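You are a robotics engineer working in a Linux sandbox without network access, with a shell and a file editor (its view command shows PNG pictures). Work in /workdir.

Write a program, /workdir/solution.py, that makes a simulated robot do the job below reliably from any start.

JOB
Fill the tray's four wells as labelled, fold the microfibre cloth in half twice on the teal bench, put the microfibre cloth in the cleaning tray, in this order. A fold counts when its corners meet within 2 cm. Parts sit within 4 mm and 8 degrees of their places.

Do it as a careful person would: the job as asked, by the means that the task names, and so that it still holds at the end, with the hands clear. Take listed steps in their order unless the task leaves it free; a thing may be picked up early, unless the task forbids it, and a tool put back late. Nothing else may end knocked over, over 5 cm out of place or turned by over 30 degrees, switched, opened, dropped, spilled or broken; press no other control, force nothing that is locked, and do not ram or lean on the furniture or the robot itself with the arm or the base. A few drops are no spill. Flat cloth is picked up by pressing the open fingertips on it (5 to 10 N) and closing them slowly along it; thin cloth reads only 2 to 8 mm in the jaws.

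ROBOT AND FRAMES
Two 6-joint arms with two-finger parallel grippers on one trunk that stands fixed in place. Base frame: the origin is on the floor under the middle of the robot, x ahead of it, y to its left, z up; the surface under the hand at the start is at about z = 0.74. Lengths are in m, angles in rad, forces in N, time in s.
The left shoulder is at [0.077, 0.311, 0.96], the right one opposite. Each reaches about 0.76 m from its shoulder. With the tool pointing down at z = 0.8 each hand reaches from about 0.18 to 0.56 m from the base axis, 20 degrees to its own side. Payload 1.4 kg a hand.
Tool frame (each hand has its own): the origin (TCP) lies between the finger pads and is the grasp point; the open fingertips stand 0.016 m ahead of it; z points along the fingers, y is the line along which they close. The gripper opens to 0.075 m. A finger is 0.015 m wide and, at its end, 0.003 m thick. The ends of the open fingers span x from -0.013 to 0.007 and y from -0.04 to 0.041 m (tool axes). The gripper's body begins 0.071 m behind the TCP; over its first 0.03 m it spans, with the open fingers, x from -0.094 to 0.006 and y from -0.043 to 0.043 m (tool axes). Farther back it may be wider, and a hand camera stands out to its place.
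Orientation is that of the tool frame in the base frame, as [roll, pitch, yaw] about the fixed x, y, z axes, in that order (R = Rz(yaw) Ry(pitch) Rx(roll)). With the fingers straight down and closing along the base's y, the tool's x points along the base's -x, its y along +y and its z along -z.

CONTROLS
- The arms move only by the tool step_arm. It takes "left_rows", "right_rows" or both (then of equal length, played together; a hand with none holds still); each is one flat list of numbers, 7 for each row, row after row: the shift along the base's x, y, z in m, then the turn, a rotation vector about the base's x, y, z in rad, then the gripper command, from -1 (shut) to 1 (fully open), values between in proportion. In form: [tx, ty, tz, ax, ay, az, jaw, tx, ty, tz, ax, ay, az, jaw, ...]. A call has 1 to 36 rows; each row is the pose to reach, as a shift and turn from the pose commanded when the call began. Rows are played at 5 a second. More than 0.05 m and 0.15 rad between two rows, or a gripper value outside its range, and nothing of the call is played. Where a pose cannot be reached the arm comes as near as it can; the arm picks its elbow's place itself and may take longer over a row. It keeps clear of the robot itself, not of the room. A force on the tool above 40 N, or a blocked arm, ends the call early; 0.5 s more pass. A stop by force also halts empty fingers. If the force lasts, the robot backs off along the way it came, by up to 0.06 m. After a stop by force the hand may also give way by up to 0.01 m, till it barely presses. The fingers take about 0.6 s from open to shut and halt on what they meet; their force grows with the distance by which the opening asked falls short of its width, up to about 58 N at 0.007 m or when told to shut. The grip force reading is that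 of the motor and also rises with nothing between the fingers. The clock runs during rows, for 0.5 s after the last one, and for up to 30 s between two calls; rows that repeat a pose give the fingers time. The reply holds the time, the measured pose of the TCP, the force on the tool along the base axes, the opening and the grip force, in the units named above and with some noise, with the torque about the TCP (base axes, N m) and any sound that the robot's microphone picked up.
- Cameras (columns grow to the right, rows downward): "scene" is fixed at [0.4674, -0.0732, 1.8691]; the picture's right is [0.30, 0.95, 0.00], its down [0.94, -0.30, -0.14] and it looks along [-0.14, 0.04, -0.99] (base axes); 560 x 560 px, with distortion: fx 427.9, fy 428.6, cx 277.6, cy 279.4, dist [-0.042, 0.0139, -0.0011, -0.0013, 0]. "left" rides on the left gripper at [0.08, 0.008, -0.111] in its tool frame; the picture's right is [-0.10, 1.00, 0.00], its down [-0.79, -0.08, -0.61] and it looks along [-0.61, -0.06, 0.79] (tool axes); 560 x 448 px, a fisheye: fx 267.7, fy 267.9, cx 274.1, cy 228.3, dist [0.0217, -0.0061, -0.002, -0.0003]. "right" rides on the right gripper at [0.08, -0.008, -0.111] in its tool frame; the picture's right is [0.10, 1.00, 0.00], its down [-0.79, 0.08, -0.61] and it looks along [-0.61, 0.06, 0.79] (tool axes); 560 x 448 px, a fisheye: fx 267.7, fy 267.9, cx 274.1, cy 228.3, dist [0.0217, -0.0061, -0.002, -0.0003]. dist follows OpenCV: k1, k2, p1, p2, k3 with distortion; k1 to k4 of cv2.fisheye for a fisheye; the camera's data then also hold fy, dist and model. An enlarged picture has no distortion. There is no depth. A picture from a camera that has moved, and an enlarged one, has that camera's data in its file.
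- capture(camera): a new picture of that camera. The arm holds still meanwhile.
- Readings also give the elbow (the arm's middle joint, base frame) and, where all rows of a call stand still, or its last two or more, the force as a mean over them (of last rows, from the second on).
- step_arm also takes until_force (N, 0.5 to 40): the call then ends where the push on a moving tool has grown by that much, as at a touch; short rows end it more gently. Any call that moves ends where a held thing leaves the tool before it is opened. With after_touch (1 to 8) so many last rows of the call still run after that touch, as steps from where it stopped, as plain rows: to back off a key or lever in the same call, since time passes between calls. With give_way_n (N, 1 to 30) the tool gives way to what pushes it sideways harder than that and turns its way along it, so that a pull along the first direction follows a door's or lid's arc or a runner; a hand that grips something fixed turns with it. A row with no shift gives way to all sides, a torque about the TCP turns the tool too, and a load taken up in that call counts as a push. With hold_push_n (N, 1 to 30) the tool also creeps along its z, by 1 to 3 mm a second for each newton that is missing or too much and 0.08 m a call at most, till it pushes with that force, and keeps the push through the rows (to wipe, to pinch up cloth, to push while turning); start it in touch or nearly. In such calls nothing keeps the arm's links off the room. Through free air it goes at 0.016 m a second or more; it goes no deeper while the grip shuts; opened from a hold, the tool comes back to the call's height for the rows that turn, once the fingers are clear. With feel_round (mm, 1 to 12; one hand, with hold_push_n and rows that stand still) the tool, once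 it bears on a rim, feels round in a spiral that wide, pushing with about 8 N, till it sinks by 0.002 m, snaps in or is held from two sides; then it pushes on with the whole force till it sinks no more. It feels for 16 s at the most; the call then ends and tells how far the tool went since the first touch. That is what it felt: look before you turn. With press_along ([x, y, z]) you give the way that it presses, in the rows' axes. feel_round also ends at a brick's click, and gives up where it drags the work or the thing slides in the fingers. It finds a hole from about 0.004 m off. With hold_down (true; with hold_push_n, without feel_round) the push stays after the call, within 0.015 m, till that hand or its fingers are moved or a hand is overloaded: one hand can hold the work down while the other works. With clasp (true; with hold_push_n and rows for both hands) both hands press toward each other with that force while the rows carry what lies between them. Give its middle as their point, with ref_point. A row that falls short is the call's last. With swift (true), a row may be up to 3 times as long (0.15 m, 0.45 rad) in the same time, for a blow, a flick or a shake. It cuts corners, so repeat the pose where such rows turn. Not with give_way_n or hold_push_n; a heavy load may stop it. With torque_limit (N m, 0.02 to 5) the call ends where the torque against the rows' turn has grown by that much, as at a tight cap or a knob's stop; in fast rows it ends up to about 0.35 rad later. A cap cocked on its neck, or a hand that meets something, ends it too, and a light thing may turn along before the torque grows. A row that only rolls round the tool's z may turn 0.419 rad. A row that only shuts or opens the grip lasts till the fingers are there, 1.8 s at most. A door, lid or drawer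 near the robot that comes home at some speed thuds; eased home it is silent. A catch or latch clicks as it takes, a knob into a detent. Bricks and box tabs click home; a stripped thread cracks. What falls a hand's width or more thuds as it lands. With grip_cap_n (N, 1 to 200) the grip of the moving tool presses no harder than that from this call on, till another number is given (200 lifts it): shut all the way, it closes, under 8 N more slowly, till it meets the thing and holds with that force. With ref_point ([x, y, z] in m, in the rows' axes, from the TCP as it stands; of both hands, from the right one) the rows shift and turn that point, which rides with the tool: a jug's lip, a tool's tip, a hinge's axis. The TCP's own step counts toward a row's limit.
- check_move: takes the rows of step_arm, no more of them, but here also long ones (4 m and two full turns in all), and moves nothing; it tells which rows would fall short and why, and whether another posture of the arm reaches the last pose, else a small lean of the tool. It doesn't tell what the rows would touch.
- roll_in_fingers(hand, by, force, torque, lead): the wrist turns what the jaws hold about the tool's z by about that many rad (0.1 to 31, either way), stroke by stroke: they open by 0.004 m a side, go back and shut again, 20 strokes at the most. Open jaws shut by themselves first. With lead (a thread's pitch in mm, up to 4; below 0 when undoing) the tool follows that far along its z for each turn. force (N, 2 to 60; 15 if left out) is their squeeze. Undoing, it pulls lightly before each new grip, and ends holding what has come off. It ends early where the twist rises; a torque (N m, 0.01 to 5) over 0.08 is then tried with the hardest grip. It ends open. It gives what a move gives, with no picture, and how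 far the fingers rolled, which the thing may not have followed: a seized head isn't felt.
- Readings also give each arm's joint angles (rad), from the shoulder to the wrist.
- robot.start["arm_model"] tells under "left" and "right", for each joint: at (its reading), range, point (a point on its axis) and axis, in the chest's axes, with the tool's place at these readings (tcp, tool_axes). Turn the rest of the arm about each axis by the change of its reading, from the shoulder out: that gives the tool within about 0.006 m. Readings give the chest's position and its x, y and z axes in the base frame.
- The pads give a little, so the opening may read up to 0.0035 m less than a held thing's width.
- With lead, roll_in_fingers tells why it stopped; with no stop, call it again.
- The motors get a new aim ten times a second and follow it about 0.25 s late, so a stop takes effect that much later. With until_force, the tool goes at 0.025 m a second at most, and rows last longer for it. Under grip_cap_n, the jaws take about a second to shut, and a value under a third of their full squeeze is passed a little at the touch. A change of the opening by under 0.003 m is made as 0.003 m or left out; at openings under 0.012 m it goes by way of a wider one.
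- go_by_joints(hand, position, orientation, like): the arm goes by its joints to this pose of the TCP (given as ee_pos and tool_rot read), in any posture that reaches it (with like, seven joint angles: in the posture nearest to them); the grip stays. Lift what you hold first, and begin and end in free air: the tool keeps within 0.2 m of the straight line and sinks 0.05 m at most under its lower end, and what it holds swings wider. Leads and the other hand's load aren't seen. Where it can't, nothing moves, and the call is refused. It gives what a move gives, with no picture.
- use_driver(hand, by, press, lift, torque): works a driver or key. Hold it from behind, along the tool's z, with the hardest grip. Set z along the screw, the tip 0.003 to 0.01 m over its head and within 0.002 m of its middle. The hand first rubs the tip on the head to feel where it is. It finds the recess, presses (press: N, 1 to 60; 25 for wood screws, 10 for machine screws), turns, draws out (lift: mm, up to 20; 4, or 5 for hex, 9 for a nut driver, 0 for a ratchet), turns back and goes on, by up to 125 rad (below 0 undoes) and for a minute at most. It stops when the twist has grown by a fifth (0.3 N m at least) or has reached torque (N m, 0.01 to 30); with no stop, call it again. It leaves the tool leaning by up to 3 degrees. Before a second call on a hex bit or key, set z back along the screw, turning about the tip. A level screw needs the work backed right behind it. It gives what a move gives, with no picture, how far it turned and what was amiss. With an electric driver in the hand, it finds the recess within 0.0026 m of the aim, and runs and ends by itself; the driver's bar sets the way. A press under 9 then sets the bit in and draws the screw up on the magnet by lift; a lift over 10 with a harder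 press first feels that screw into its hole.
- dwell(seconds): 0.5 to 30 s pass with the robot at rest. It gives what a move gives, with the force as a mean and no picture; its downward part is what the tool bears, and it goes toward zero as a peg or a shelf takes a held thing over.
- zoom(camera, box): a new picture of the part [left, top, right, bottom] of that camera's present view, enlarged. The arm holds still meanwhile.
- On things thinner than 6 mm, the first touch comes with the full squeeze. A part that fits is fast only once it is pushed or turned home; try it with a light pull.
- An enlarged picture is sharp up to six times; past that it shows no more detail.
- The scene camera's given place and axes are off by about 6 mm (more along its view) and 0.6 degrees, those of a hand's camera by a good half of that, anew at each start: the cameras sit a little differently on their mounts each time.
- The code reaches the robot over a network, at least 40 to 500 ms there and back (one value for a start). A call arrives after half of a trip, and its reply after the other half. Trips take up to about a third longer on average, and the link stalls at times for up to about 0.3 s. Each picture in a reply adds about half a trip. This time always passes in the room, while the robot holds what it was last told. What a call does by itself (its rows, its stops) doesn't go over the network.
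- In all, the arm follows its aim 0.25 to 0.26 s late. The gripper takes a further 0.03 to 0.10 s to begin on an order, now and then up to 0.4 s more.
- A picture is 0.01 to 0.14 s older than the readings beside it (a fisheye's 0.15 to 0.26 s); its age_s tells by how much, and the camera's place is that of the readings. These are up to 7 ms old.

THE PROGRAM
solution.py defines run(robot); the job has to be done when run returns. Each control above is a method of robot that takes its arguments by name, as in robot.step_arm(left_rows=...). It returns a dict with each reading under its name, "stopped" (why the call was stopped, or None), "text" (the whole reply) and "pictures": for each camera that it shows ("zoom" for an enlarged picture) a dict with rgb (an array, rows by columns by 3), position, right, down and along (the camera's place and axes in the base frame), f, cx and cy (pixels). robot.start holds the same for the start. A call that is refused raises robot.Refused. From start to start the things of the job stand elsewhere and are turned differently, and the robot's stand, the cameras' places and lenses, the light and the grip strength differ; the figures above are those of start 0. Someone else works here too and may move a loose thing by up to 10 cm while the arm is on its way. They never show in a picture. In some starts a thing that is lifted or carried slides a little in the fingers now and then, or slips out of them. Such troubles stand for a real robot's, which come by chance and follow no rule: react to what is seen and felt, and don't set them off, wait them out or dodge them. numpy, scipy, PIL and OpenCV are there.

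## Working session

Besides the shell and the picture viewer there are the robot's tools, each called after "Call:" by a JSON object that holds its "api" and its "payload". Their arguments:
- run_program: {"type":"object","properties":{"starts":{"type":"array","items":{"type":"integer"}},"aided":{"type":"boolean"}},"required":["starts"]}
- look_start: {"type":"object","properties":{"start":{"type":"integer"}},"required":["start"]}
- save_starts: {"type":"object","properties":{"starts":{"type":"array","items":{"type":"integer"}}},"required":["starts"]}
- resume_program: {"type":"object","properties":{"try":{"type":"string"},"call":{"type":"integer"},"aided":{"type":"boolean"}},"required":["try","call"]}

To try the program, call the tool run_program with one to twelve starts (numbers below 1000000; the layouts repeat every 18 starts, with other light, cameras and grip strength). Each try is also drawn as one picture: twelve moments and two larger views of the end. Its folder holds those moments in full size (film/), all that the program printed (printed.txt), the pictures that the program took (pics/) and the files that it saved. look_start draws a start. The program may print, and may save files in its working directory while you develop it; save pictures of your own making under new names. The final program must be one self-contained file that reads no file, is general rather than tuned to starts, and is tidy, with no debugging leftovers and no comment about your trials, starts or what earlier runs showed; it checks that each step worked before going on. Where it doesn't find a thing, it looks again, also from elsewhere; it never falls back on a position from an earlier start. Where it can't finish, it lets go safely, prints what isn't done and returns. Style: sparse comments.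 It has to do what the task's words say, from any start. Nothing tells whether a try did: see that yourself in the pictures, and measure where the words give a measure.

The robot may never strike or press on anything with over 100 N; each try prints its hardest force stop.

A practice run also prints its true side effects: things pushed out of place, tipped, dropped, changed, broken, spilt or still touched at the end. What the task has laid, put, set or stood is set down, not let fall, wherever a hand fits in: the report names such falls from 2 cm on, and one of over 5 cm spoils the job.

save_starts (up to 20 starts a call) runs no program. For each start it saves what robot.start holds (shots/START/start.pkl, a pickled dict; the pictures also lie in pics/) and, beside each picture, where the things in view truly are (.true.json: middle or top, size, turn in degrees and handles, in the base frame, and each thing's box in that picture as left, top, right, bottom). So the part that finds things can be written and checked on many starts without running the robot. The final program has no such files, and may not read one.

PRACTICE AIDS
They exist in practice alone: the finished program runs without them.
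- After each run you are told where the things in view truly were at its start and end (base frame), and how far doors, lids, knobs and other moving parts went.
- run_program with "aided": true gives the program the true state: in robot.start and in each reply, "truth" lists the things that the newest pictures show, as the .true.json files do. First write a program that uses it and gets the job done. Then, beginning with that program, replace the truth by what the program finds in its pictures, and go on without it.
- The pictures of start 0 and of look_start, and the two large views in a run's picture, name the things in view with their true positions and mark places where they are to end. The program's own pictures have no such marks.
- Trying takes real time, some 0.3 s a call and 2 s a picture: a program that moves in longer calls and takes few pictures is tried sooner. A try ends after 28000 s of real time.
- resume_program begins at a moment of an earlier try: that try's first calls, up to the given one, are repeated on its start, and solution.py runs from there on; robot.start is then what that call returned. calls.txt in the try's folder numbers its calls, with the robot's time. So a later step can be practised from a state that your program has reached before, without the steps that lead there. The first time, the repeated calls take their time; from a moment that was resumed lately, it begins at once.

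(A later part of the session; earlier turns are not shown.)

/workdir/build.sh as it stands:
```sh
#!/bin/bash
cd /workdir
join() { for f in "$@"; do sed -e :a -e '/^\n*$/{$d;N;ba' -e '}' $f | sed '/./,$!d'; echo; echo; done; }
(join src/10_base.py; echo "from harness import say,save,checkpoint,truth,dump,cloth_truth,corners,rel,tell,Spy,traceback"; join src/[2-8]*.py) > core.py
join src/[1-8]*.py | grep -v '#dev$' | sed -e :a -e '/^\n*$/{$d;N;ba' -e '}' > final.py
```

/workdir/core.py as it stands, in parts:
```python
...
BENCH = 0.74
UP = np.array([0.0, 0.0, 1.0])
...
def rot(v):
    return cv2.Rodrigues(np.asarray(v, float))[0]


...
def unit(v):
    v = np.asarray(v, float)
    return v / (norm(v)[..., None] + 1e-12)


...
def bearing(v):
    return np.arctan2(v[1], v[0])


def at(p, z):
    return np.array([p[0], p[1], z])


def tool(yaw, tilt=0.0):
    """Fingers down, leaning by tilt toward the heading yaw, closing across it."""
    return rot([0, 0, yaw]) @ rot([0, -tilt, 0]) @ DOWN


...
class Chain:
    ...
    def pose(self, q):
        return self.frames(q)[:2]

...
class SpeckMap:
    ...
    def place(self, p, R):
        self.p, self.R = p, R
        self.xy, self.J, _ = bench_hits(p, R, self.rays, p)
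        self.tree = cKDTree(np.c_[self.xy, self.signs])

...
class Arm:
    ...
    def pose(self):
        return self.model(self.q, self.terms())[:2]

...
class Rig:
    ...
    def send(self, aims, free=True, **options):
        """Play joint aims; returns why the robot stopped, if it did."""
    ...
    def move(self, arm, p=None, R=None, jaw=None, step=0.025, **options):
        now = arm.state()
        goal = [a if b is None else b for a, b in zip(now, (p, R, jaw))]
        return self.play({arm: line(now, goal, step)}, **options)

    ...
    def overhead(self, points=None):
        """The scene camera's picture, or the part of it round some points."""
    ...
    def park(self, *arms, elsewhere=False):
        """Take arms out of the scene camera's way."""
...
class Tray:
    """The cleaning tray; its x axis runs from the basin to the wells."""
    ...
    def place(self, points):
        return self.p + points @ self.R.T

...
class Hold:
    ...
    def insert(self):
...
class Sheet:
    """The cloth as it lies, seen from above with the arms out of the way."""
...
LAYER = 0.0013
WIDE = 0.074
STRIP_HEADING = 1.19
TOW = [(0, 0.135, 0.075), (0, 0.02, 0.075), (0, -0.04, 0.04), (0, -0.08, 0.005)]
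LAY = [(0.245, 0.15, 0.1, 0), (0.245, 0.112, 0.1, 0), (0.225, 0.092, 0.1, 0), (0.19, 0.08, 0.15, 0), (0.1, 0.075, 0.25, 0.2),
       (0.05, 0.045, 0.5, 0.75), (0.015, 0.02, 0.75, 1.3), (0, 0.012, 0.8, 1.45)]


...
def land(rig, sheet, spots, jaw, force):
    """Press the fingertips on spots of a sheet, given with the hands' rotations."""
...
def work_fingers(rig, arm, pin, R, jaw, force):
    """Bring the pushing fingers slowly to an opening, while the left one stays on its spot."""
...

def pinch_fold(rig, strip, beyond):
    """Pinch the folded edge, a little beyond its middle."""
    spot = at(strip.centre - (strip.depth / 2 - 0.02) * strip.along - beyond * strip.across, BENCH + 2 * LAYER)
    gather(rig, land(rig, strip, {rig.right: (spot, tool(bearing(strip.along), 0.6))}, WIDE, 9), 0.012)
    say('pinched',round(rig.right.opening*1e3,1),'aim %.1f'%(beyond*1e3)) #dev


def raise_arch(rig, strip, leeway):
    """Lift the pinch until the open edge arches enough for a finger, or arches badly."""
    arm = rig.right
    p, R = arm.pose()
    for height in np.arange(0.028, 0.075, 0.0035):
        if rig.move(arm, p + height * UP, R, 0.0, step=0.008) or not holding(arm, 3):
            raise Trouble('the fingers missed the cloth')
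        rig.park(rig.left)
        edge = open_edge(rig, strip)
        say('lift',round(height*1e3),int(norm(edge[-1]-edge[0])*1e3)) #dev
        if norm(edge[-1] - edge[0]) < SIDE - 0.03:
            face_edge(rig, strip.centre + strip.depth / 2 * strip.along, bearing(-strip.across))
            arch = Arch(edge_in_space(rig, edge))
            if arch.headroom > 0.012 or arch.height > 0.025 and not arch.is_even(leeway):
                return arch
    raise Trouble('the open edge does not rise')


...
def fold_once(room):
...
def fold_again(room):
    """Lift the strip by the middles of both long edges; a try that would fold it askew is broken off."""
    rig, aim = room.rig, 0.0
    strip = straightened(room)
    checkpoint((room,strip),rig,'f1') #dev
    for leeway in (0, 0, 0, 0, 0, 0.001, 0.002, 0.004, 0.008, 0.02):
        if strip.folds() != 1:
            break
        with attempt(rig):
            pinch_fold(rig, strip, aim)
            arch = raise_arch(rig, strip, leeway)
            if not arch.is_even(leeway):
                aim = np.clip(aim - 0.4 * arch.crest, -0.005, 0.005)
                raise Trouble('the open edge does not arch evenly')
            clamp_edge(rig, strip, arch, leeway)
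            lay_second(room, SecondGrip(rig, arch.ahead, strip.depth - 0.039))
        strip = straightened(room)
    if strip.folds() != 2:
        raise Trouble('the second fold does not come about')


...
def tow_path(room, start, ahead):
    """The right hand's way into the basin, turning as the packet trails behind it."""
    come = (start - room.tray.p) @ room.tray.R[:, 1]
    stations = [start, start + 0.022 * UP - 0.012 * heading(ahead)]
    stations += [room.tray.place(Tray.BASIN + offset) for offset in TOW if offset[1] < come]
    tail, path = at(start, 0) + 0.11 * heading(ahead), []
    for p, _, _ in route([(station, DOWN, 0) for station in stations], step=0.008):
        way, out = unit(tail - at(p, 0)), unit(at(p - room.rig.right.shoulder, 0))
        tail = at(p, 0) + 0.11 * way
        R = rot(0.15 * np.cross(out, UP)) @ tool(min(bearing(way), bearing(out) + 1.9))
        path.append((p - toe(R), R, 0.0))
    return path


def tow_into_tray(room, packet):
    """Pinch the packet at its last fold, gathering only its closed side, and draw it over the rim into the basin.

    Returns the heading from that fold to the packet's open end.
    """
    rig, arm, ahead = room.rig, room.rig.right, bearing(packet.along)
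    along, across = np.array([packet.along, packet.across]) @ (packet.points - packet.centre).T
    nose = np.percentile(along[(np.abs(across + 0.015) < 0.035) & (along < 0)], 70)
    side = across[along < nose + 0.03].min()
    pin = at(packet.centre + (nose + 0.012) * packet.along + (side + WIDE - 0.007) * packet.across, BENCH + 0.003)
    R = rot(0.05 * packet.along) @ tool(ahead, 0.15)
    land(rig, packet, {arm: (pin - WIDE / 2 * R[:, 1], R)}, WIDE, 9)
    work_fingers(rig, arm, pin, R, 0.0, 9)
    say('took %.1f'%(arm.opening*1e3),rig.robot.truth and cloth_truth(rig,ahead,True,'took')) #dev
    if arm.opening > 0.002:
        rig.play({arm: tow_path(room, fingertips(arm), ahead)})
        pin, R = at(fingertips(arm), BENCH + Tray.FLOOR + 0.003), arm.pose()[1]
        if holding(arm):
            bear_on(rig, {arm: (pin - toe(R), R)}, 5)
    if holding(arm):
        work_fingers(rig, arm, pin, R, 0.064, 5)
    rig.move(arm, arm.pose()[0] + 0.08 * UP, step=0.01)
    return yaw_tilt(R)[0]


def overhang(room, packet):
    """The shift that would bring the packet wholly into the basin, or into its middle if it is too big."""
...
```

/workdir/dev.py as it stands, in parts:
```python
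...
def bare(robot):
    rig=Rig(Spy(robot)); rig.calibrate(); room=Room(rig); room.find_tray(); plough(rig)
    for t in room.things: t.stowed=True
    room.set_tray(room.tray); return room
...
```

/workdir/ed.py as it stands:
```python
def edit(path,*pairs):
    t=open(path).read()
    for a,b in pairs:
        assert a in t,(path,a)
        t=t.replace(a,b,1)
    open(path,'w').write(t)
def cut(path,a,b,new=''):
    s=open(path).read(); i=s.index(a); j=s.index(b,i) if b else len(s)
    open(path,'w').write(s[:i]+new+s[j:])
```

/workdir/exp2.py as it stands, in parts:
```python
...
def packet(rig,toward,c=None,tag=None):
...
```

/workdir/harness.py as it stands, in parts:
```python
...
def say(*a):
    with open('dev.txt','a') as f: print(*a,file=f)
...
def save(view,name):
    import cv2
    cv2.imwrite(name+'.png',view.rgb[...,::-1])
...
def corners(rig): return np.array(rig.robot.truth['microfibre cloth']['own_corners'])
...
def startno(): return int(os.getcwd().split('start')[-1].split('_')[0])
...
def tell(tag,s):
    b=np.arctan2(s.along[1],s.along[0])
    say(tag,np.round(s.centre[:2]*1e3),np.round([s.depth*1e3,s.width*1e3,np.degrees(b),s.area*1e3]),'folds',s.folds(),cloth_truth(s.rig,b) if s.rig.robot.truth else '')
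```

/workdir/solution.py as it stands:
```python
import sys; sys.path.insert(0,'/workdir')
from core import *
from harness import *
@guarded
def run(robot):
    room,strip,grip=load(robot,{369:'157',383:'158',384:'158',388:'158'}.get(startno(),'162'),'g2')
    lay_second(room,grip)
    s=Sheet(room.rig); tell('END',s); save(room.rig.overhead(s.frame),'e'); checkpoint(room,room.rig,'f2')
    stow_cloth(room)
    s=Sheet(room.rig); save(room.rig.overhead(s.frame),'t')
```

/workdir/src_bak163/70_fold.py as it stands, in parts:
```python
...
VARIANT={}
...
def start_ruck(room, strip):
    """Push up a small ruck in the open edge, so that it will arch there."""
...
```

View /workdir/tmp/m.png

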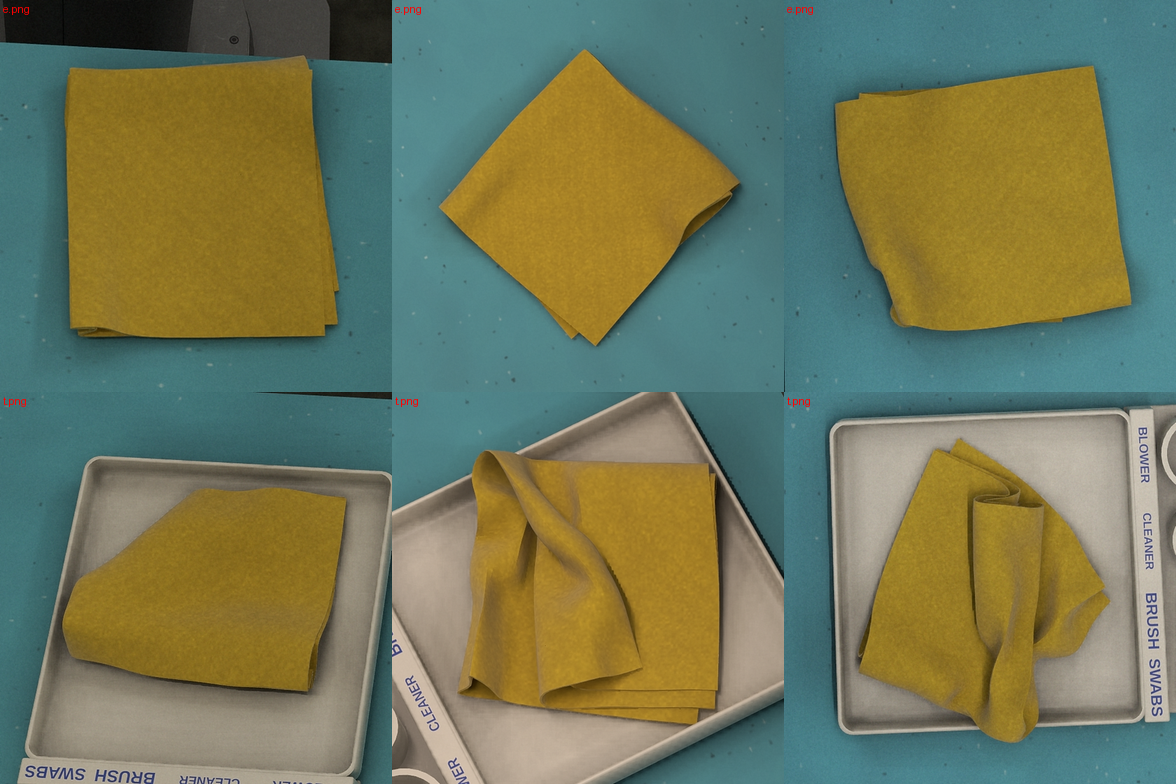

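```bash
cd /workdir && cat runs/162_start397/solution.py | tail -12 | cut -c1-200; grep -h "seeded" runs/162*/dev.txt | cut -c1-150; sed -n '/^def raise_arch/,/^def let_down/p' src_bak163/70_fold.py | cut -c1-170; sed -n '1,26p' runs/165_start406/dev.txt | cut -c1-170
```

```text
import sys; sys.path.insert(0,'/workdir')
from dev import *
@guarded
def run(robot):
    n=startno(); VARIANT.update(shift=0.007,ruck=[0.038,0.041][n%2]); say('VAR',VARIANT)
    #room,s=load(robot,'158','f1')
    room=bare(robot); s=fold1(room)
    second_fold(room,s,1); rig=room.rig
    s=Sheet(rig); save(s.view,'e'); tell('END',s); checkpoint((room,s),room.rig,'f2')
    mid=s.corners[[0,3]].mean(0); face_edge(rig,mid,bearing(s.along)); save(rig.look(rig.left,s.corners[[0,3]]+0.01*UP),'side')
seeded [-2.3 -2.  -1.7] open 39.6 max 309 pairs  3  2 along [-155  154  154 -153] across [-4  4  5 -5] up [1 1 3 3] mid [491 142]
seeded [-0.4  0.3 -1.1] open 37.7 max 307 pairs  4  3 along [-154  153  153 -151] across [ 3 -4 -1  2] up [1 1 3 3] mid [498 115]
seeded [-0.9 -0.1 -0.6] open 41.0 max 312 pairs  3  2 along [-157  155  156 -154] across [-1  1  0 -1] up [1 1 3 3] mid [498 114]
seeded [-1.4 -1.8 -0.7] open 41.4 max 313 pairs  4  3 along [-157  155  156 -154] across [ 1 -1  0  0] up [1 1 3 3] mid [502 141]
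seeded [-3.1 -0.2  0.2] open 38.1 max 307 pairs  4  2 along [-155  152  153 -150] across [ 2 -2 -1  1] up [1 1 3 3] mid [501 114]
seeded [-0.9 -1.1  0.6] open 39.6 max 310 pairs  4  2 along [-156  154  155 -152] across [ 0  0  0 -1] up [1 1 3 3] mid [501 112]
def raise_arch(room, strip):
    """Lift the pinch until the open edge arches; returns a point under the edge's middle, and the edge's heading."""
    rig, arm = room.rig, room.rig.right
    p, R = arm.pose()
    for height in np.arange(0.036, 0.075, 0.005):
        if rig.move(arm, p + height * UP, R, 0.0, step=0.008) or not holding(arm, 3):
            raise Trouble('the fingers missed the cloth')
        rig.park(rig.left)
        edge = open_edge(rig, strip)
        say('lift',round(height*1e3),int(norm(edge[-1]-edge[0])*1e3))
        if norm(edge[-1] - edge[0]) > SIDE - 0.029:
            continue
        if norm(edge[-1] - edge[0]) < SIDE - 0.062:
            break
        gap = 0.012
        way = unit(edge[-1] - edge[0])
        face_edge(rig, strip.centre + strip.depth / 2 * strip.along, bearing(-strip.across))
        edge = edge_in_space(rig, edge, 'arch'); cv2.imwrite('arch%d.png'%round(height*1e3),cv2.imread('arch_m.png'))
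        beyond = (edge - (edge[0] + edge[-1]) / 2) @ way + CLAMP_SHY
        room_below = edge[np.abs(beyond - 0.008) < 0.011, 2].min() - BENCH
        say('arch',round(height,3),'sep',int(norm(edge[-1]-edge[0])*1e3),'apex',int(beyond[edge[:,2].argmax()]*1e3),int((edge[:,2].max()-BENCH)*1e3),'clear',int(room_belo
        if room_below > gap:
            return at(edge[np.abs(beyond).argmin()], BENCH + max(room_below - 0.011, 0.005)), bearing(way)
    raise Trouble('the open edge does not rise')


def clamp_edge(room, strip, middle, ahead):
    """Clamp both layers of the open edge and lift them; returns how far the edge's middle lies beyond the clamp."""
    rig, arm = room.rig, room.rig.left
    spot, turn = at(middle, BENCH + 0.005), ahead
    while not reaches(arm, [blade(spot + z * UP + out * left_of(turn), flat(turn), WIDE) for z in (0, 0.06) for out in (0.04, -0.02)], 0.003):
        turn += 0.03
        if turn > ahead + 0.9:
            raise OutOfReach('the left hand cannot reach the open edge')
    R, into = flat(turn), -left_of(turn)
    rig.swing({arm: blade(spot - 0.035 * into + 0.05 * UP, R, WIDE)})
    rig.move(arm, *blade(spot - 0.025 * into + 0.004 * UP, R, WIDE), step=0.015)
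    rig.settle({arm: blade(spot - 0.015 * into, R, WIDE)}, 0.001, 3)
    rig.move(arm, *blade(spot + 0.016 * into, R, WIDE), step=0.006)
    top = middle + 0.016 * into
    rig.move(arm, *blade(top, R, WIDE), step=0.006)
    for _ in range(3):
        jaw = arm.opening
        if not rig.play({arm: [blade(top, R, jaw * max(0, 1 - k / 8)) for k in range(1, 11)]}, free=False):
            break
    rig.move(arm, *blade(at(top, max(top[2] + 0.015, BENCH + 0.06)), R, 0.0), step=0.008)
    if arm.opening < 0.002:
        raise Trouble('the fingers missed the open edge')
    edge, (p, R) = open_edge(rig, strip), arm.pose()
    way = unit(edge[-1] - edge[0]); tip=p+R@[0.008,0,0.001]
    off = ((edge[0] + edge[-1]) / 2 - p - R @ [0.008, 0, 0.001]) @ way - 0.003
    say('level',int((tip[2]-BENCH)*1e3),'true',np.round((corners(rig)[[3,0,2,1]]-tip)@way*1e3),'seen',np.round((edge[[0,-1]]-tip)@way*1e3,1),'off %.1f'%(off*1e3),'hands',
    return off


def let_down(rig):
found 1.84 1.65 1.92 1.79
== swab tube [249 231 779] [0. 0. 1.] true [248 232 779] tilt 0 t 44.8
CHECKPOINT s0 call 37 t 44.8
picked swab tube right open 16.9 grip 27.2 seat [ 9.6 -0.4 52.2] [-18.2  -0.5 -54.3]
CHECKPOINT w0 call 51 t 88.8
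settled [5.8 0.3 4.5] tilt [-10.9   1. ] q [0.72 0.48] seat [ 3.   1.4 57. ]
      [-1.6  0.2 -3.7] tilt [-9.   0.4] [-0.8  1.  -1.   0.8 -0.8 -0.8]
settled [ 3.  -0.1  3.8] tilt [-9.9  0.7] q [0.71 0.56] seat [-4.7  2.3 57. ]
      [-0.  -0.  -2.1] tilt [-9.2  0.2] [-0.6  1.   1.  -1.  -0.7  1. ]
      [-12.2   1.8  -8.9] tilt [-7.9  0.4] [ 1.  -1.   1.  -0.9  1.   0.8]
settled [ 4.6 -0.1  3.2] tilt [-10.2   0.8] q [0.75 0.59] seat [-4.8  2.4 57.3]
      [ 0.6 -1.7 -2.3] tilt [-9.3  0.7] [-0.6  1.   1.  -1.  -0.9 -0.7]
      [-9.8 -0.4 -8.3] tilt [-8.1  0.8] [ 1.  -1.   1.  -0.9  0.9  0.7]
settled [ 4.3 -0.4  4.9] tilt [-10.4   0.7] q [0.74 0.6 ] seat [-4.7  2.3 56.8]
      [ 1.1 -3.4 -3.3] tilt [-9.4  0.8] [-0.3  0.8  0.9 -0.9  1.   1. ]
      [-7.3  0.4 -8.3] tilt [-8.5  0.6] [ 1.  -1.   1.  -0.3 -1.   0.9]
bottom [ -3.5  -0.1 -11.5] tilt [ 0.3 -0.2] [-2.  -0.5 15.7]
  seen [ -3.7   0.1 -12. ] tilt [ 1.  -0.3] [0.77 0.45] true [ 456 -346  807] tilt 9
stowed False [0. 0. 0.] [ 0.24 -0.07] true [ 501 -338  765] tilt 115
seat [-4.4  2.4 57.3] [ -9.7  -1.6 -56.4]
found 1.47 1.84 1.96 1.84
== swab tube [ 500 -343  753] [0.99 0.16 0.  ] true [ 501 -338  765] tilt 115 t 154.0
CHECKPOINT s1 call 107 t 154.0
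TROUBLE no hand can take the swab tube
found 1.50 1.85 1.96 1.86
== swab tube [ 500 -343  753] [0.99 0.16 0.  ] true [ 501 -338  765] tilt 115 t 154.0
```

```bash
cd /workdir && python - <<'E'
from ed import *
edit('src/70_fold.py',
("""    stations += [room.tray.place(Tray.BASIN + offset) for offset in TOW if offset[1] < come]
""","""    stations += [room.tray.place(Tray.BASIN + [-0.018, y, z]) for y, z in
                 ((0.135, 0.038), (0.06, 0.036), (-0.03, 0.022), (-0.079, 0.005)) if y < come]
"""),
("TOW = [(0, 0.135, 0.075), (0, 0.02, 0.075), (0, -0.04, 0.04), (0, -0.08, 0.005)]\n","VARIANT = dict(jaw=0.044, side=0.03, force=12)\n"),
("""LAY = [(0.245, 0.15, 0.1, 0), (0.245, 0.112, 0.1, 0), (0.225, 0.092, 0.1, 0), (0.19, 0.08, 0.15, 0), (0.1, 0.075, 0.25, 0.2),
       (0.05, 0.045, 0.5, 0.75), (0.015, 0.02, 0.75, 1.3), (0, 0.012, 0.8, 1.45)]
""","""LAY = [(0.245, 0.15, 0.1, 0), (0.245, 0.112, 0.1, 0), (0.205, 0.088, 0.1, 0), (0.135, 0.078, 0.22, 0.15),
       (0.075, 0.048, 0.47, 0.72), (0.03, 0.018, 0.75, 1.35), (0, 0.012, 0.8, 1.45)]
"""),
("""    side = across[along < nose + 0.03].min()
    pin = at(packet.centre + (nose + 0.012) * packet.along + (side + WIDE - 0.007) * packet.across, BENCH + 0.003)
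    R = rot(0.05 * packet.along) @ tool(ahead, 0.15)
    land(rig, packet, {arm: (pin - WIDE / 2 * R[:, 1], R)}, WIDE, 9)
    work_fingers(rig, arm, pin, R, 0.0, 9)
""","""    pin, R = at(packet.centre + (nose + 0.014) * packet.along + VARIANT['side'] * packet.across, BENCH + 0.003), tool(ahead, 0.15)
    land(rig, packet, {arm: (pin - VARIANT['jaw'] / 2 * R[:, 1], R)}, VARIANT['jaw'], VARIANT['force'])
    work_fingers(rig, arm, pin, R, 0.0, VARIANT['force'])
"""),
("(np.abs(across + 0.015) < 0.035)","(np.abs(across - 0.01) < 0.03)"),
("work_fingers(rig, arm, pin, R, 0.064, 5)","work_fingers(rig, arm, pin, R, VARIANT['jaw'] - 0.008, 5)"),
("""def pinch_fold(rig, strip, beyond):""",'''def start_ruck(rig, strip):
    """Push up a small ruck in the open edge, so that both layers will arch as one."""
    arm, way = rig.left, unit(strip.corners[2] - strip.corners[3])
    spot = at(strip.corners[2:].mean(0) + 0.007 * way - 0.018 * strip.along, BENCH + 2 * LAYER)
    R = tool(bearing(way) - np.pi / 2, 0.1)
    aim = land(rig, strip, {arm: (spot, R)}, 0.048, 8)[arm]
    rig.send({arm: [(aim, jaw) for jaw in (0.045, 0.042, 0.04, 0.04, 0.04, 0.04)]}, free=False)
    rig.move(arm, arm.pose()[0] + 0.04 * UP, R, step=0.008)
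    rig.park(arm)


def pinch_fold(rig, strip, beyond):'''),
("""            pinch_fold(rig, strip, aim)
""","""            start_ruck(rig, strip)
            pinch_fold(rig, strip, aim)
"""),
("np.arange(0.028, 0.075, 0.0035)","np.arange(0.032, 0.075, 0.0035)"),
)
E
./build.sh; cat > solution.py <<'E'
import sys; sys.path.insert(0,'/workdir')
from core import *
from harness import *
from dev import bare
@guarded
def run(robot):
    VARIANT.update([dict(jaw=0.044, side=0.03, force=12),dict(jaw=0.07, side=0.035, force=12)][startno()%2]); say(VARIANT)
    room=bare(robot); fold_once(room); fold_again(room)
    s=Sheet(room.rig); save(room.rig.overhead(s.frame),'e')
    ahead=tow_into_tray(room,s)
    s=Sheet(room.rig,ahead,BENCH+0.006); tell('TRAY',s); overhang(room,s); save(room.rig.overhead(s.frame),'t')
E
sed -i '/^def tell/,$d' dev.py; ls runs/165_start406/pics | grep png | sed -n '40,70p' | tr '\n' ' '; sed -n '51,104p' runs/165_start406/calls.txt | tr '\n' ';'
```

```text
091_zoom.png 098_zoom.png 102_zoom.png 109_zoom.png 115_zoom.png 119_zoom.png 120_zoom.png 121_zoom.png 122_zoom.png 123_zoom.png 124_zoom.png 125_zoom.png 126_zoom.png 127_zoom.png 128_zoom.png 130_zoom.png 131_zoom.png 132_scene.png 133_zoom.png 134_zoom.png 135_zoom.png 136_zoom.png 137_zoom.png 138_zoom.png 139_zoom.png 140_zoom.png 141_zoom.png 142_zoom.png 143_zoom.png 145_zoom.png 146_zoom.png 51 88.8 s step_arm;52 89.0 s capture;53 89.4 s zoom;54 92.1 s step_arm;55 93.2 s step_arm;56 93.4 s zoom;57 94.9 s step_arm;58 96.1 s step_arm;59 98.2 s step_arm;60 99.7 s step_arm;61 99.9 s zoom;62 101.9 s step_arm;63 103.0 s step_arm;64 103.2 s zoom;65 104.8 s step_arm;66 106.0 s step_arm;67 107.1 s step_arm;68 109.2 s step_arm;69 111.3 s step_arm;70 113.0 s step_arm;71 113.3 s zoom;72 115.3 s step_arm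;73 116.4 s step_arm;74 116.6 s zoom;75 118.2 s step_arm;76 119.4 s step_arm;77 121.5 s step_arm;78 123.6 s step_arm;79 125.4 s step_arm;80 125.6 s zoom;81 127.6 s step_arm;82 128.7 s step_arm;83 128.9 s zoom;84 131.5 s step_arm;85 133.6 s step_arm;86 136.0 s step_arm;87 138.1 s step_arm;88 140.2 s step_arm;89 140.4 s zoom;90 142.2 s step_arm;91 143.6 s step_arm;92 145.3 s step_arm;93 147.7 s step_arm;94 147.9 s zoom;95 149.7 s step_arm;96 154.0 s step_arm;97 154.2 s zoom;98 154.6 s zoom;99 155.0 s zoom;100 155.4 s zoom;101 155.8 s zoom;102 156.2 s zoom;103 158.4 s zoom;104 159.5 s zoom;
```

Call:
{"api": "run_program", "payload": {"starts": [340,341,342,343,344,345], "aided": true}}

```text
start 340: the program ran to its end; ended at 556 s after 231 calls; force stops 0; side effects: ct blower on the floor; ct bottle on the floor; ct brush on the floor; ct blower was dropped, not set down; ct bottle was dropped, not set down; picture: runs/170_start340/film.png
truly, at the start (base frame, m): air blower middle [0.402, 0.338, 0.792], turned -3.0 degrees; screen cleaner middle [0.625, 0.379, 0.794], turned -124.0 degrees; dust brush middle [0.343, 0.364, 0.781], turned 30.0 degrees; swab tube middle [0.423, 0.247, 0.779], turned -54.0 degrees; microfibre cloth middle [0.442, 0.031, 0.742], its own corners [[0.259, 0.158, 0.741], [0.312, -0.15, 0.741], [0.625, -0.093, 0.741], [0.571, 0.208, 0.741]], 99% lying open; teal bench top [0.598, -0.275, 0.74], turned -90.0 degrees; tray top [0.413, -0.265, 0.744], turned -90.0 degrees; cleaning tray middle [0.45, -0.265, 0.754], turned -90.0 degrees
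truly, at the end (base frame, m): air blower middle [0.086, 1.345, 0.021], turned -75.0 degrees; screen cleaner middle [0.627, 0.802, 0.018], turned -179.0 degrees; swab tube middle [0.451, 0.388, 0.749], turned -37.0 degrees; microfibre cloth middle [0.398, -0.273, 0.749], its own corners [[0.328, -0.19, 0.745], [0.34, -0.187, 0.747], [0.328, -0.203, 0.75], [0.323, -0.212, 0.745]], 23% lying open; teal bench top [0.598, -0.275, 0.74], turned -90.0 degrees; tray top [0.413, -0.265, 0.744], turned -90.0 degrees; bridge bar middle [0.314, -0.665, 0.745], turned -90.0 degrees; thumb nut middle [0.37, -0.665, 0.747], turned 0.0 degrees; white phone middle [0.383, -0.54, 0.745], turned -90.0 degrees; thumb nut middle [0.428, -0.665, 0.747], turned 0.0 degrees; pressure plate middle [0.383, -0.79, 0.748], turned -90.0 degrees
Trying again: the cloth is no longer where it was.
Trying again: the open edge does not arch evenly.

start 341: the program ran to its end; ended at 310 s after 149 calls; force stops 0; side effects: ct blower on the floor; ct swabs on the floor; ct bottle on the floor; ct bottle was dropped, not set down; ct blower was dropped, not set down; picture: runs/170_start341/film.png
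truly, at the start (base frame, m): air blower middle [0.561, 0.263, 0.792], turned 15.0 degrees; screen cleaner middle [0.4, 0.379, 0.794], turned -144.0 degrees; dust brush middle [0.323, 0.4, 0.781], turned 180.0 degrees; swab tube middle [0.275, 0.219, 0.779], turned -91.0 degrees; microfibre cloth middle [0.494, 0.062, 0.742], its own corners [[0.336, 0.22, 0.741], [0.333, -0.093, 0.741], [0.652, -0.092, 0.741], [0.652, 0.213, 0.741]], 98% lying open; teal bench top [0.598, -0.275, 0.74], turned -90.0 degrees; tray top [0.413, -0.265, 0.744], turned -90.0 degrees; cleaning tray middle [0.45, -0.265, 0.754], turned -90.0 degrees
truly, at the end (base frame, m): air blower middle [0.618, 0.943, 0.021], turned 73.0 degrees; dust brush middle [0.33, 0.464, 0.752], turned -177.0 degrees; swab tube middle [0.009, 0.33, 0.009], turned 52.0 degrees; microfibre cloth middle [0.381, 0.061, 0.745], its own corners [[0.471, 0.13, 0.741], [0.468, 0.128, 0.744], [0.454, 0.135, 0.744], [0.46, 0.106, 0.741]], 26% lying open; teal bench top [0.598, -0.275, 0.74], turned -90.0 degrees; tray top [0.413, -0.265, 0.744], turned -90.0 degrees; bridge bar middle [0.314, -0.665, 0.745], turned -90.0 degrees; thumb nut middle [0.37, -0.665, 0.747], turned 0.0 degrees; white phone middle [0.383, -0.54, 0.745], turned -90.0 degrees; thumb nut middle [0.428, -0.665, 0.747], turned 0.0 degrees; pressure plate middle [0.383, -0.79, 0.748], turned -90.0 degrees
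Trying again: the left hand cannot reach [0.33 0.12 0.76].

start 342: the program ran to its end; ended at 632 s after 332 calls; force stops 0; side effects: ct blower on the floor; ct bottle on the floor; ct blower was dropped, not set down; ct bottle was dropped, not set down; picture: runs/170_start342/film.png
truly, at the start (base frame, m): air blower middle [0.46, 0.302, 0.792], turned -76.0 degrees; screen cleaner middle [0.413, 0.219, 0.794], turned 173.0 degrees; dust brush middle [0.685, 0.184, 0.781], turned -142.0 degrees; swab tube middle [0.502, 0.137, 0.779], turned -75.0 degrees; microfibre cloth middle [0.491, -0.045, 0.742], its own corners [[0.299, 0.068, 0.741], [0.374, -0.235, 0.741], [0.683, -0.155, 0.741], [0.607, 0.14, 0.741]], 99% lying open; teal bench top [0.598, -0.375, 0.74], turned -90.0 degrees; tray top [0.413, -0.365, 0.744], turned -90.0 degrees; cleaning tray middle [0.45, -0.365, 0.754], turned -90.0 degrees
truly, at the end (base frame, m): air blower middle [0.532, 0.855, 0.052], turned 1.0 degrees; dust brush middle [0.685, 0.184, 0.781], turned -142.0 degrees; swab tube middle [0.523, 0.302, 0.749], turned 161.0 degrees; microfibre cloth middle [0.566, 0.037, 0.742], its own corners [[0.419, 0.133, 0.741], [0.733, 0.079, 0.741], [0.738, 0.077, 0.742], [0.427, 0.137, 0.742]], 47% lying open; teal bench top [0.598, -0.375, 0.74], turned -90.0 degrees; tray top [0.413, -0.365, 0.744], turned -90.0 degrees; bridge bar middle [0.314, -0.765, 0.745], turned -90.0 degrees; white phone middle [0.383, -0.64, 0.745], turned -90.0 degrees; thumb nut middle [0.37, -0.765, 0.747], turned 0.0 degrees; thumb nut middle [0.428, -0.765, 0.747], turned 0.0 degrees
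Trying again: the cloth is no longer where it was.
Trying again: the cloth is no longer where it was.
Trying again: the cloth is no longer where it was.
Trying again: the cloth is no longer where it was.
Trying again: the cloth is no longer where it was.
Trying again: the cloth is no longer where it was.
Trying again: the cloth is no longer where it was.
Trying again: the open edge does not arch evenly.
Trying again: the cloth is no longer where it was.
Trying again: the cloth is no longer where it was.
Trying again: the cloth is no longer where it was.
Trying again: the right hand cannot reach [0.69 0.01 0.85].
Trying again: the left hand cannot reach [0.58 0.08 0.85].
Trying again: the right hand cannot reach [0.69 0.01 0.85].
Trying again: the right hand cannot reach [0.69 0.01 0.85].
Trying again: the right hand cannot reach [0.69 0.01 0.85].
Trying again: the right hand cannot reach [0.69 0.01 0.85].
Trying again: the left hand cannot reach [0.58 0.08 0.85].
Trying again: the right hand cannot reach [0.69 0.01 0.85].
Trying again: the right hand cannot reach [0.69 0.01 0.85].
Trying again: the right hand cannot reach [0.69 0.01 0.85].
Trying again: the right hand cannot reach [0.69 0.01 0.85].
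Trying again: the left hand cannot reach [0.58 0.08 0.85].
Trying again: the right hand cannot reach [0.69 0.01 0.85].
Trying again: the right hand cannot reach [0.69 0.01 0.85].
Trying again: the right hand cannot reach [0.69 0.01 0.85].
Trying again: the right hand cannot reach [0.69 0.01 0.85].

start 343: the program ran to its end; ended at 327 s after 160 calls; force stops 0; side effects: ct blower on the floor; ct bottle on the floor; ct brush on the floor; ct bottle was dropped, not set down; ct blower was dropped, not set down; picture: runs/170_start343/film.png
truly, at the start (base frame, m): air blower middle [0.397, 0.367, 0.792], turned -165.0 degrees; screen cleaner middle [0.509, 0.387, 0.794], turned -177.0 degrees; dust brush middle [0.598, 0.407, 0.781], turned 33.0 degrees; swab tube middle [0.481, 0.241, 0.779], turned -53.0 degrees; microfibre cloth middle [0.521, 0.056, 0.742], its own corners [[0.339, 0.185, 0.741], [0.389, -0.124, 0.741], [0.703, -0.069, 0.741], [0.652, 0.231, 0.741]], 99% lying open; teal bench top [0.598, -0.275, 0.74], turned -90.0 degrees; tray top [0.413, -0.265, 0.744], turned -90.0 degrees; cleaning tray middle [0.45, -0.265, 0.754], turned -90.0 degrees
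truly, at the end (base frame, m): air blower middle [0.434, 0.861, 0.052], turned -64.0 degrees; swab tube middle [0.541, 0.358, 0.749], turned 13.0 degrees; microfibre cloth middle [0.394, -0.276, 0.753], its own corners [[0.32, -0.206, 0.745], [0.318, -0.209, 0.746], [0.314, -0.226, 0.764], [0.314, -0.235, 0.756]], 22% lying open; teal bench top [0.598, -0.275, 0.74], turned -90.0 degrees; tray top [0.413, -0.265, 0.744], turned -90.0 degrees; bridge bar middle [0.314, -0.665, 0.745], turned -90.0 degrees; thumb nut middle [0.37, -0.665, 0.747], turned 0.0 degrees; white phone middle [0.383, -0.54, 0.745], turned -90.0 degrees; thumb nut middle [0.428, -0.665, 0.747], turned 0.0 degrees; pressure plate middle [0.383, -0.79, 0.748], turned -90.0 degrees

start 344: the program ran to its end; ended at 287 s after 145 calls; force stops 1, the hardest at 40 N; side effects: ct blower on the floor; picture: runs/170_start344/film.png
truly, at the start (base frame, m): air blower middle [0.344, 0.215, 0.792], turned -28.0 degrees; screen cleaner middle [0.293, 0.291, 0.794], turned 150.0 degrees; dust brush middle [0.243, 0.389, 0.781], turned -7.0 degrees; swab tube middle [0.242, 0.263, 0.779], turned -93.0 degrees; microfibre cloth middle [0.389, 0.001, 0.742], its own corners [[0.207, 0.129, 0.741], [0.257, -0.179, 0.741], [0.571, -0.124, 0.741], [0.519, 0.177, 0.741]], 99% lying open; teal bench top [0.498, -0.325, 0.74], turned -90.0 degrees; tray top [0.313, -0.315, 0.744], turned -90.0 degrees; cleaning tray middle [0.35, -0.315, 0.754], turned -90.0 degrees
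truly, at the end (base frame, m): air blower middle [-0.151, 1.064, 0.021], turned 119.0 degrees; screen cleaner middle [0.211, 0.35, 0.758], turned 101.0 degrees; dust brush middle [0.243, 0.39, 0.781], turned -7.0 degrees; swab tube middle [0.215, 0.277, 0.749], turned 89.0 degrees; microfibre cloth middle [0.301, -0.306, 0.749], its own corners [[0.227, -0.219, 0.747], [0.231, -0.243, 0.748], [0.228, -0.252, 0.75], [0.231, -0.223, 0.745]], 24% lying open; teal bench top [0.498, -0.325, 0.74], turned -90.0 degrees; tray top [0.313, -0.315, 0.744], turned -90.0 degrees; white phone middle [0.283, -0.59, 0.745], turned -90.0 degrees; bridge bar middle [0.214, -0.715, 0.745], turned -90.0 degrees; thumb nut middle [0.27, -0.715, 0.747], turned 0.0 degrees; thumb nut middle [0.328, -0.715, 0.747], turned 0.0 degrees; green pad middle [0.423, -0.55, 0.744], turned 0.0 degrees; pressure plate middle [0.283, -0.84, 0.748], turned -90.0 degrees; cleaning tray middle [0.35, -0.315, 0.754], turned -90.0 degrees
Trying again: the right hand cannot reach [ 0.56 -0.08  0.79].

start 345: the program ran to its end; ended at 355 s after 163 calls; force stops 0; side effects: ct blower on the floor; ct swabs on the floor; ct bottle on the floor; ct brush on the floor; ct bottle was dropped, not set down; ct blower was dropped, not set down; picture: runs/170_start345/film.png
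truly, at the start (base frame, m): air blower middle [0.483, 0.302, 0.792], turned 117.0 degrees; screen cleaner middle [0.521, 0.185, 0.794], turned -165.0 degrees; dust brush middle [0.583, 0.19, 0.781], turned -5.0 degrees; swab tube middle [0.464, 0.189, 0.779], turned -64.0 degrees; microfibre cloth middle [0.541, -0.017, 0.742], its own corners [[0.358, 0.111, 0.741], [0.41, -0.198, 0.741], [0.724, -0.141, 0.741], [0.67, 0.159, 0.741]], 99% lying open; teal bench top [0.648, -0.325, 0.74], turned -90.0 degrees; tray top [0.463, -0.315, 0.744], turned -90.0 degrees; cleaning tray middle [0.5, -0.315, 0.754], turned -90.0 degrees
truly, at the end (base frame, m): swab tube middle [-0.205, 0.437, 0.009], turned -134.0 degrees; microfibre cloth middle [0.445, -0.341, 0.752], its own corners [[0.364, -0.279, 0.747], [0.37, -0.27, 0.748], [0.364, -0.28, 0.759], [0.388, -0.283, 0.745]], 20% lying open; teal bench top [0.648, -0.325, 0.74], turned -90.0 degrees; tray top [0.463, -0.315, 0.744], turned -90.0 degrees; bridge bar middle [0.364, -0.715, 0.745], turned -90.0 degrees; white phone middle [0.433, -0.59, 0.745], turned -90.0 degrees; thumb nut middle [0.42, -0.715, 0.747], turned 0.0 degrees
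```

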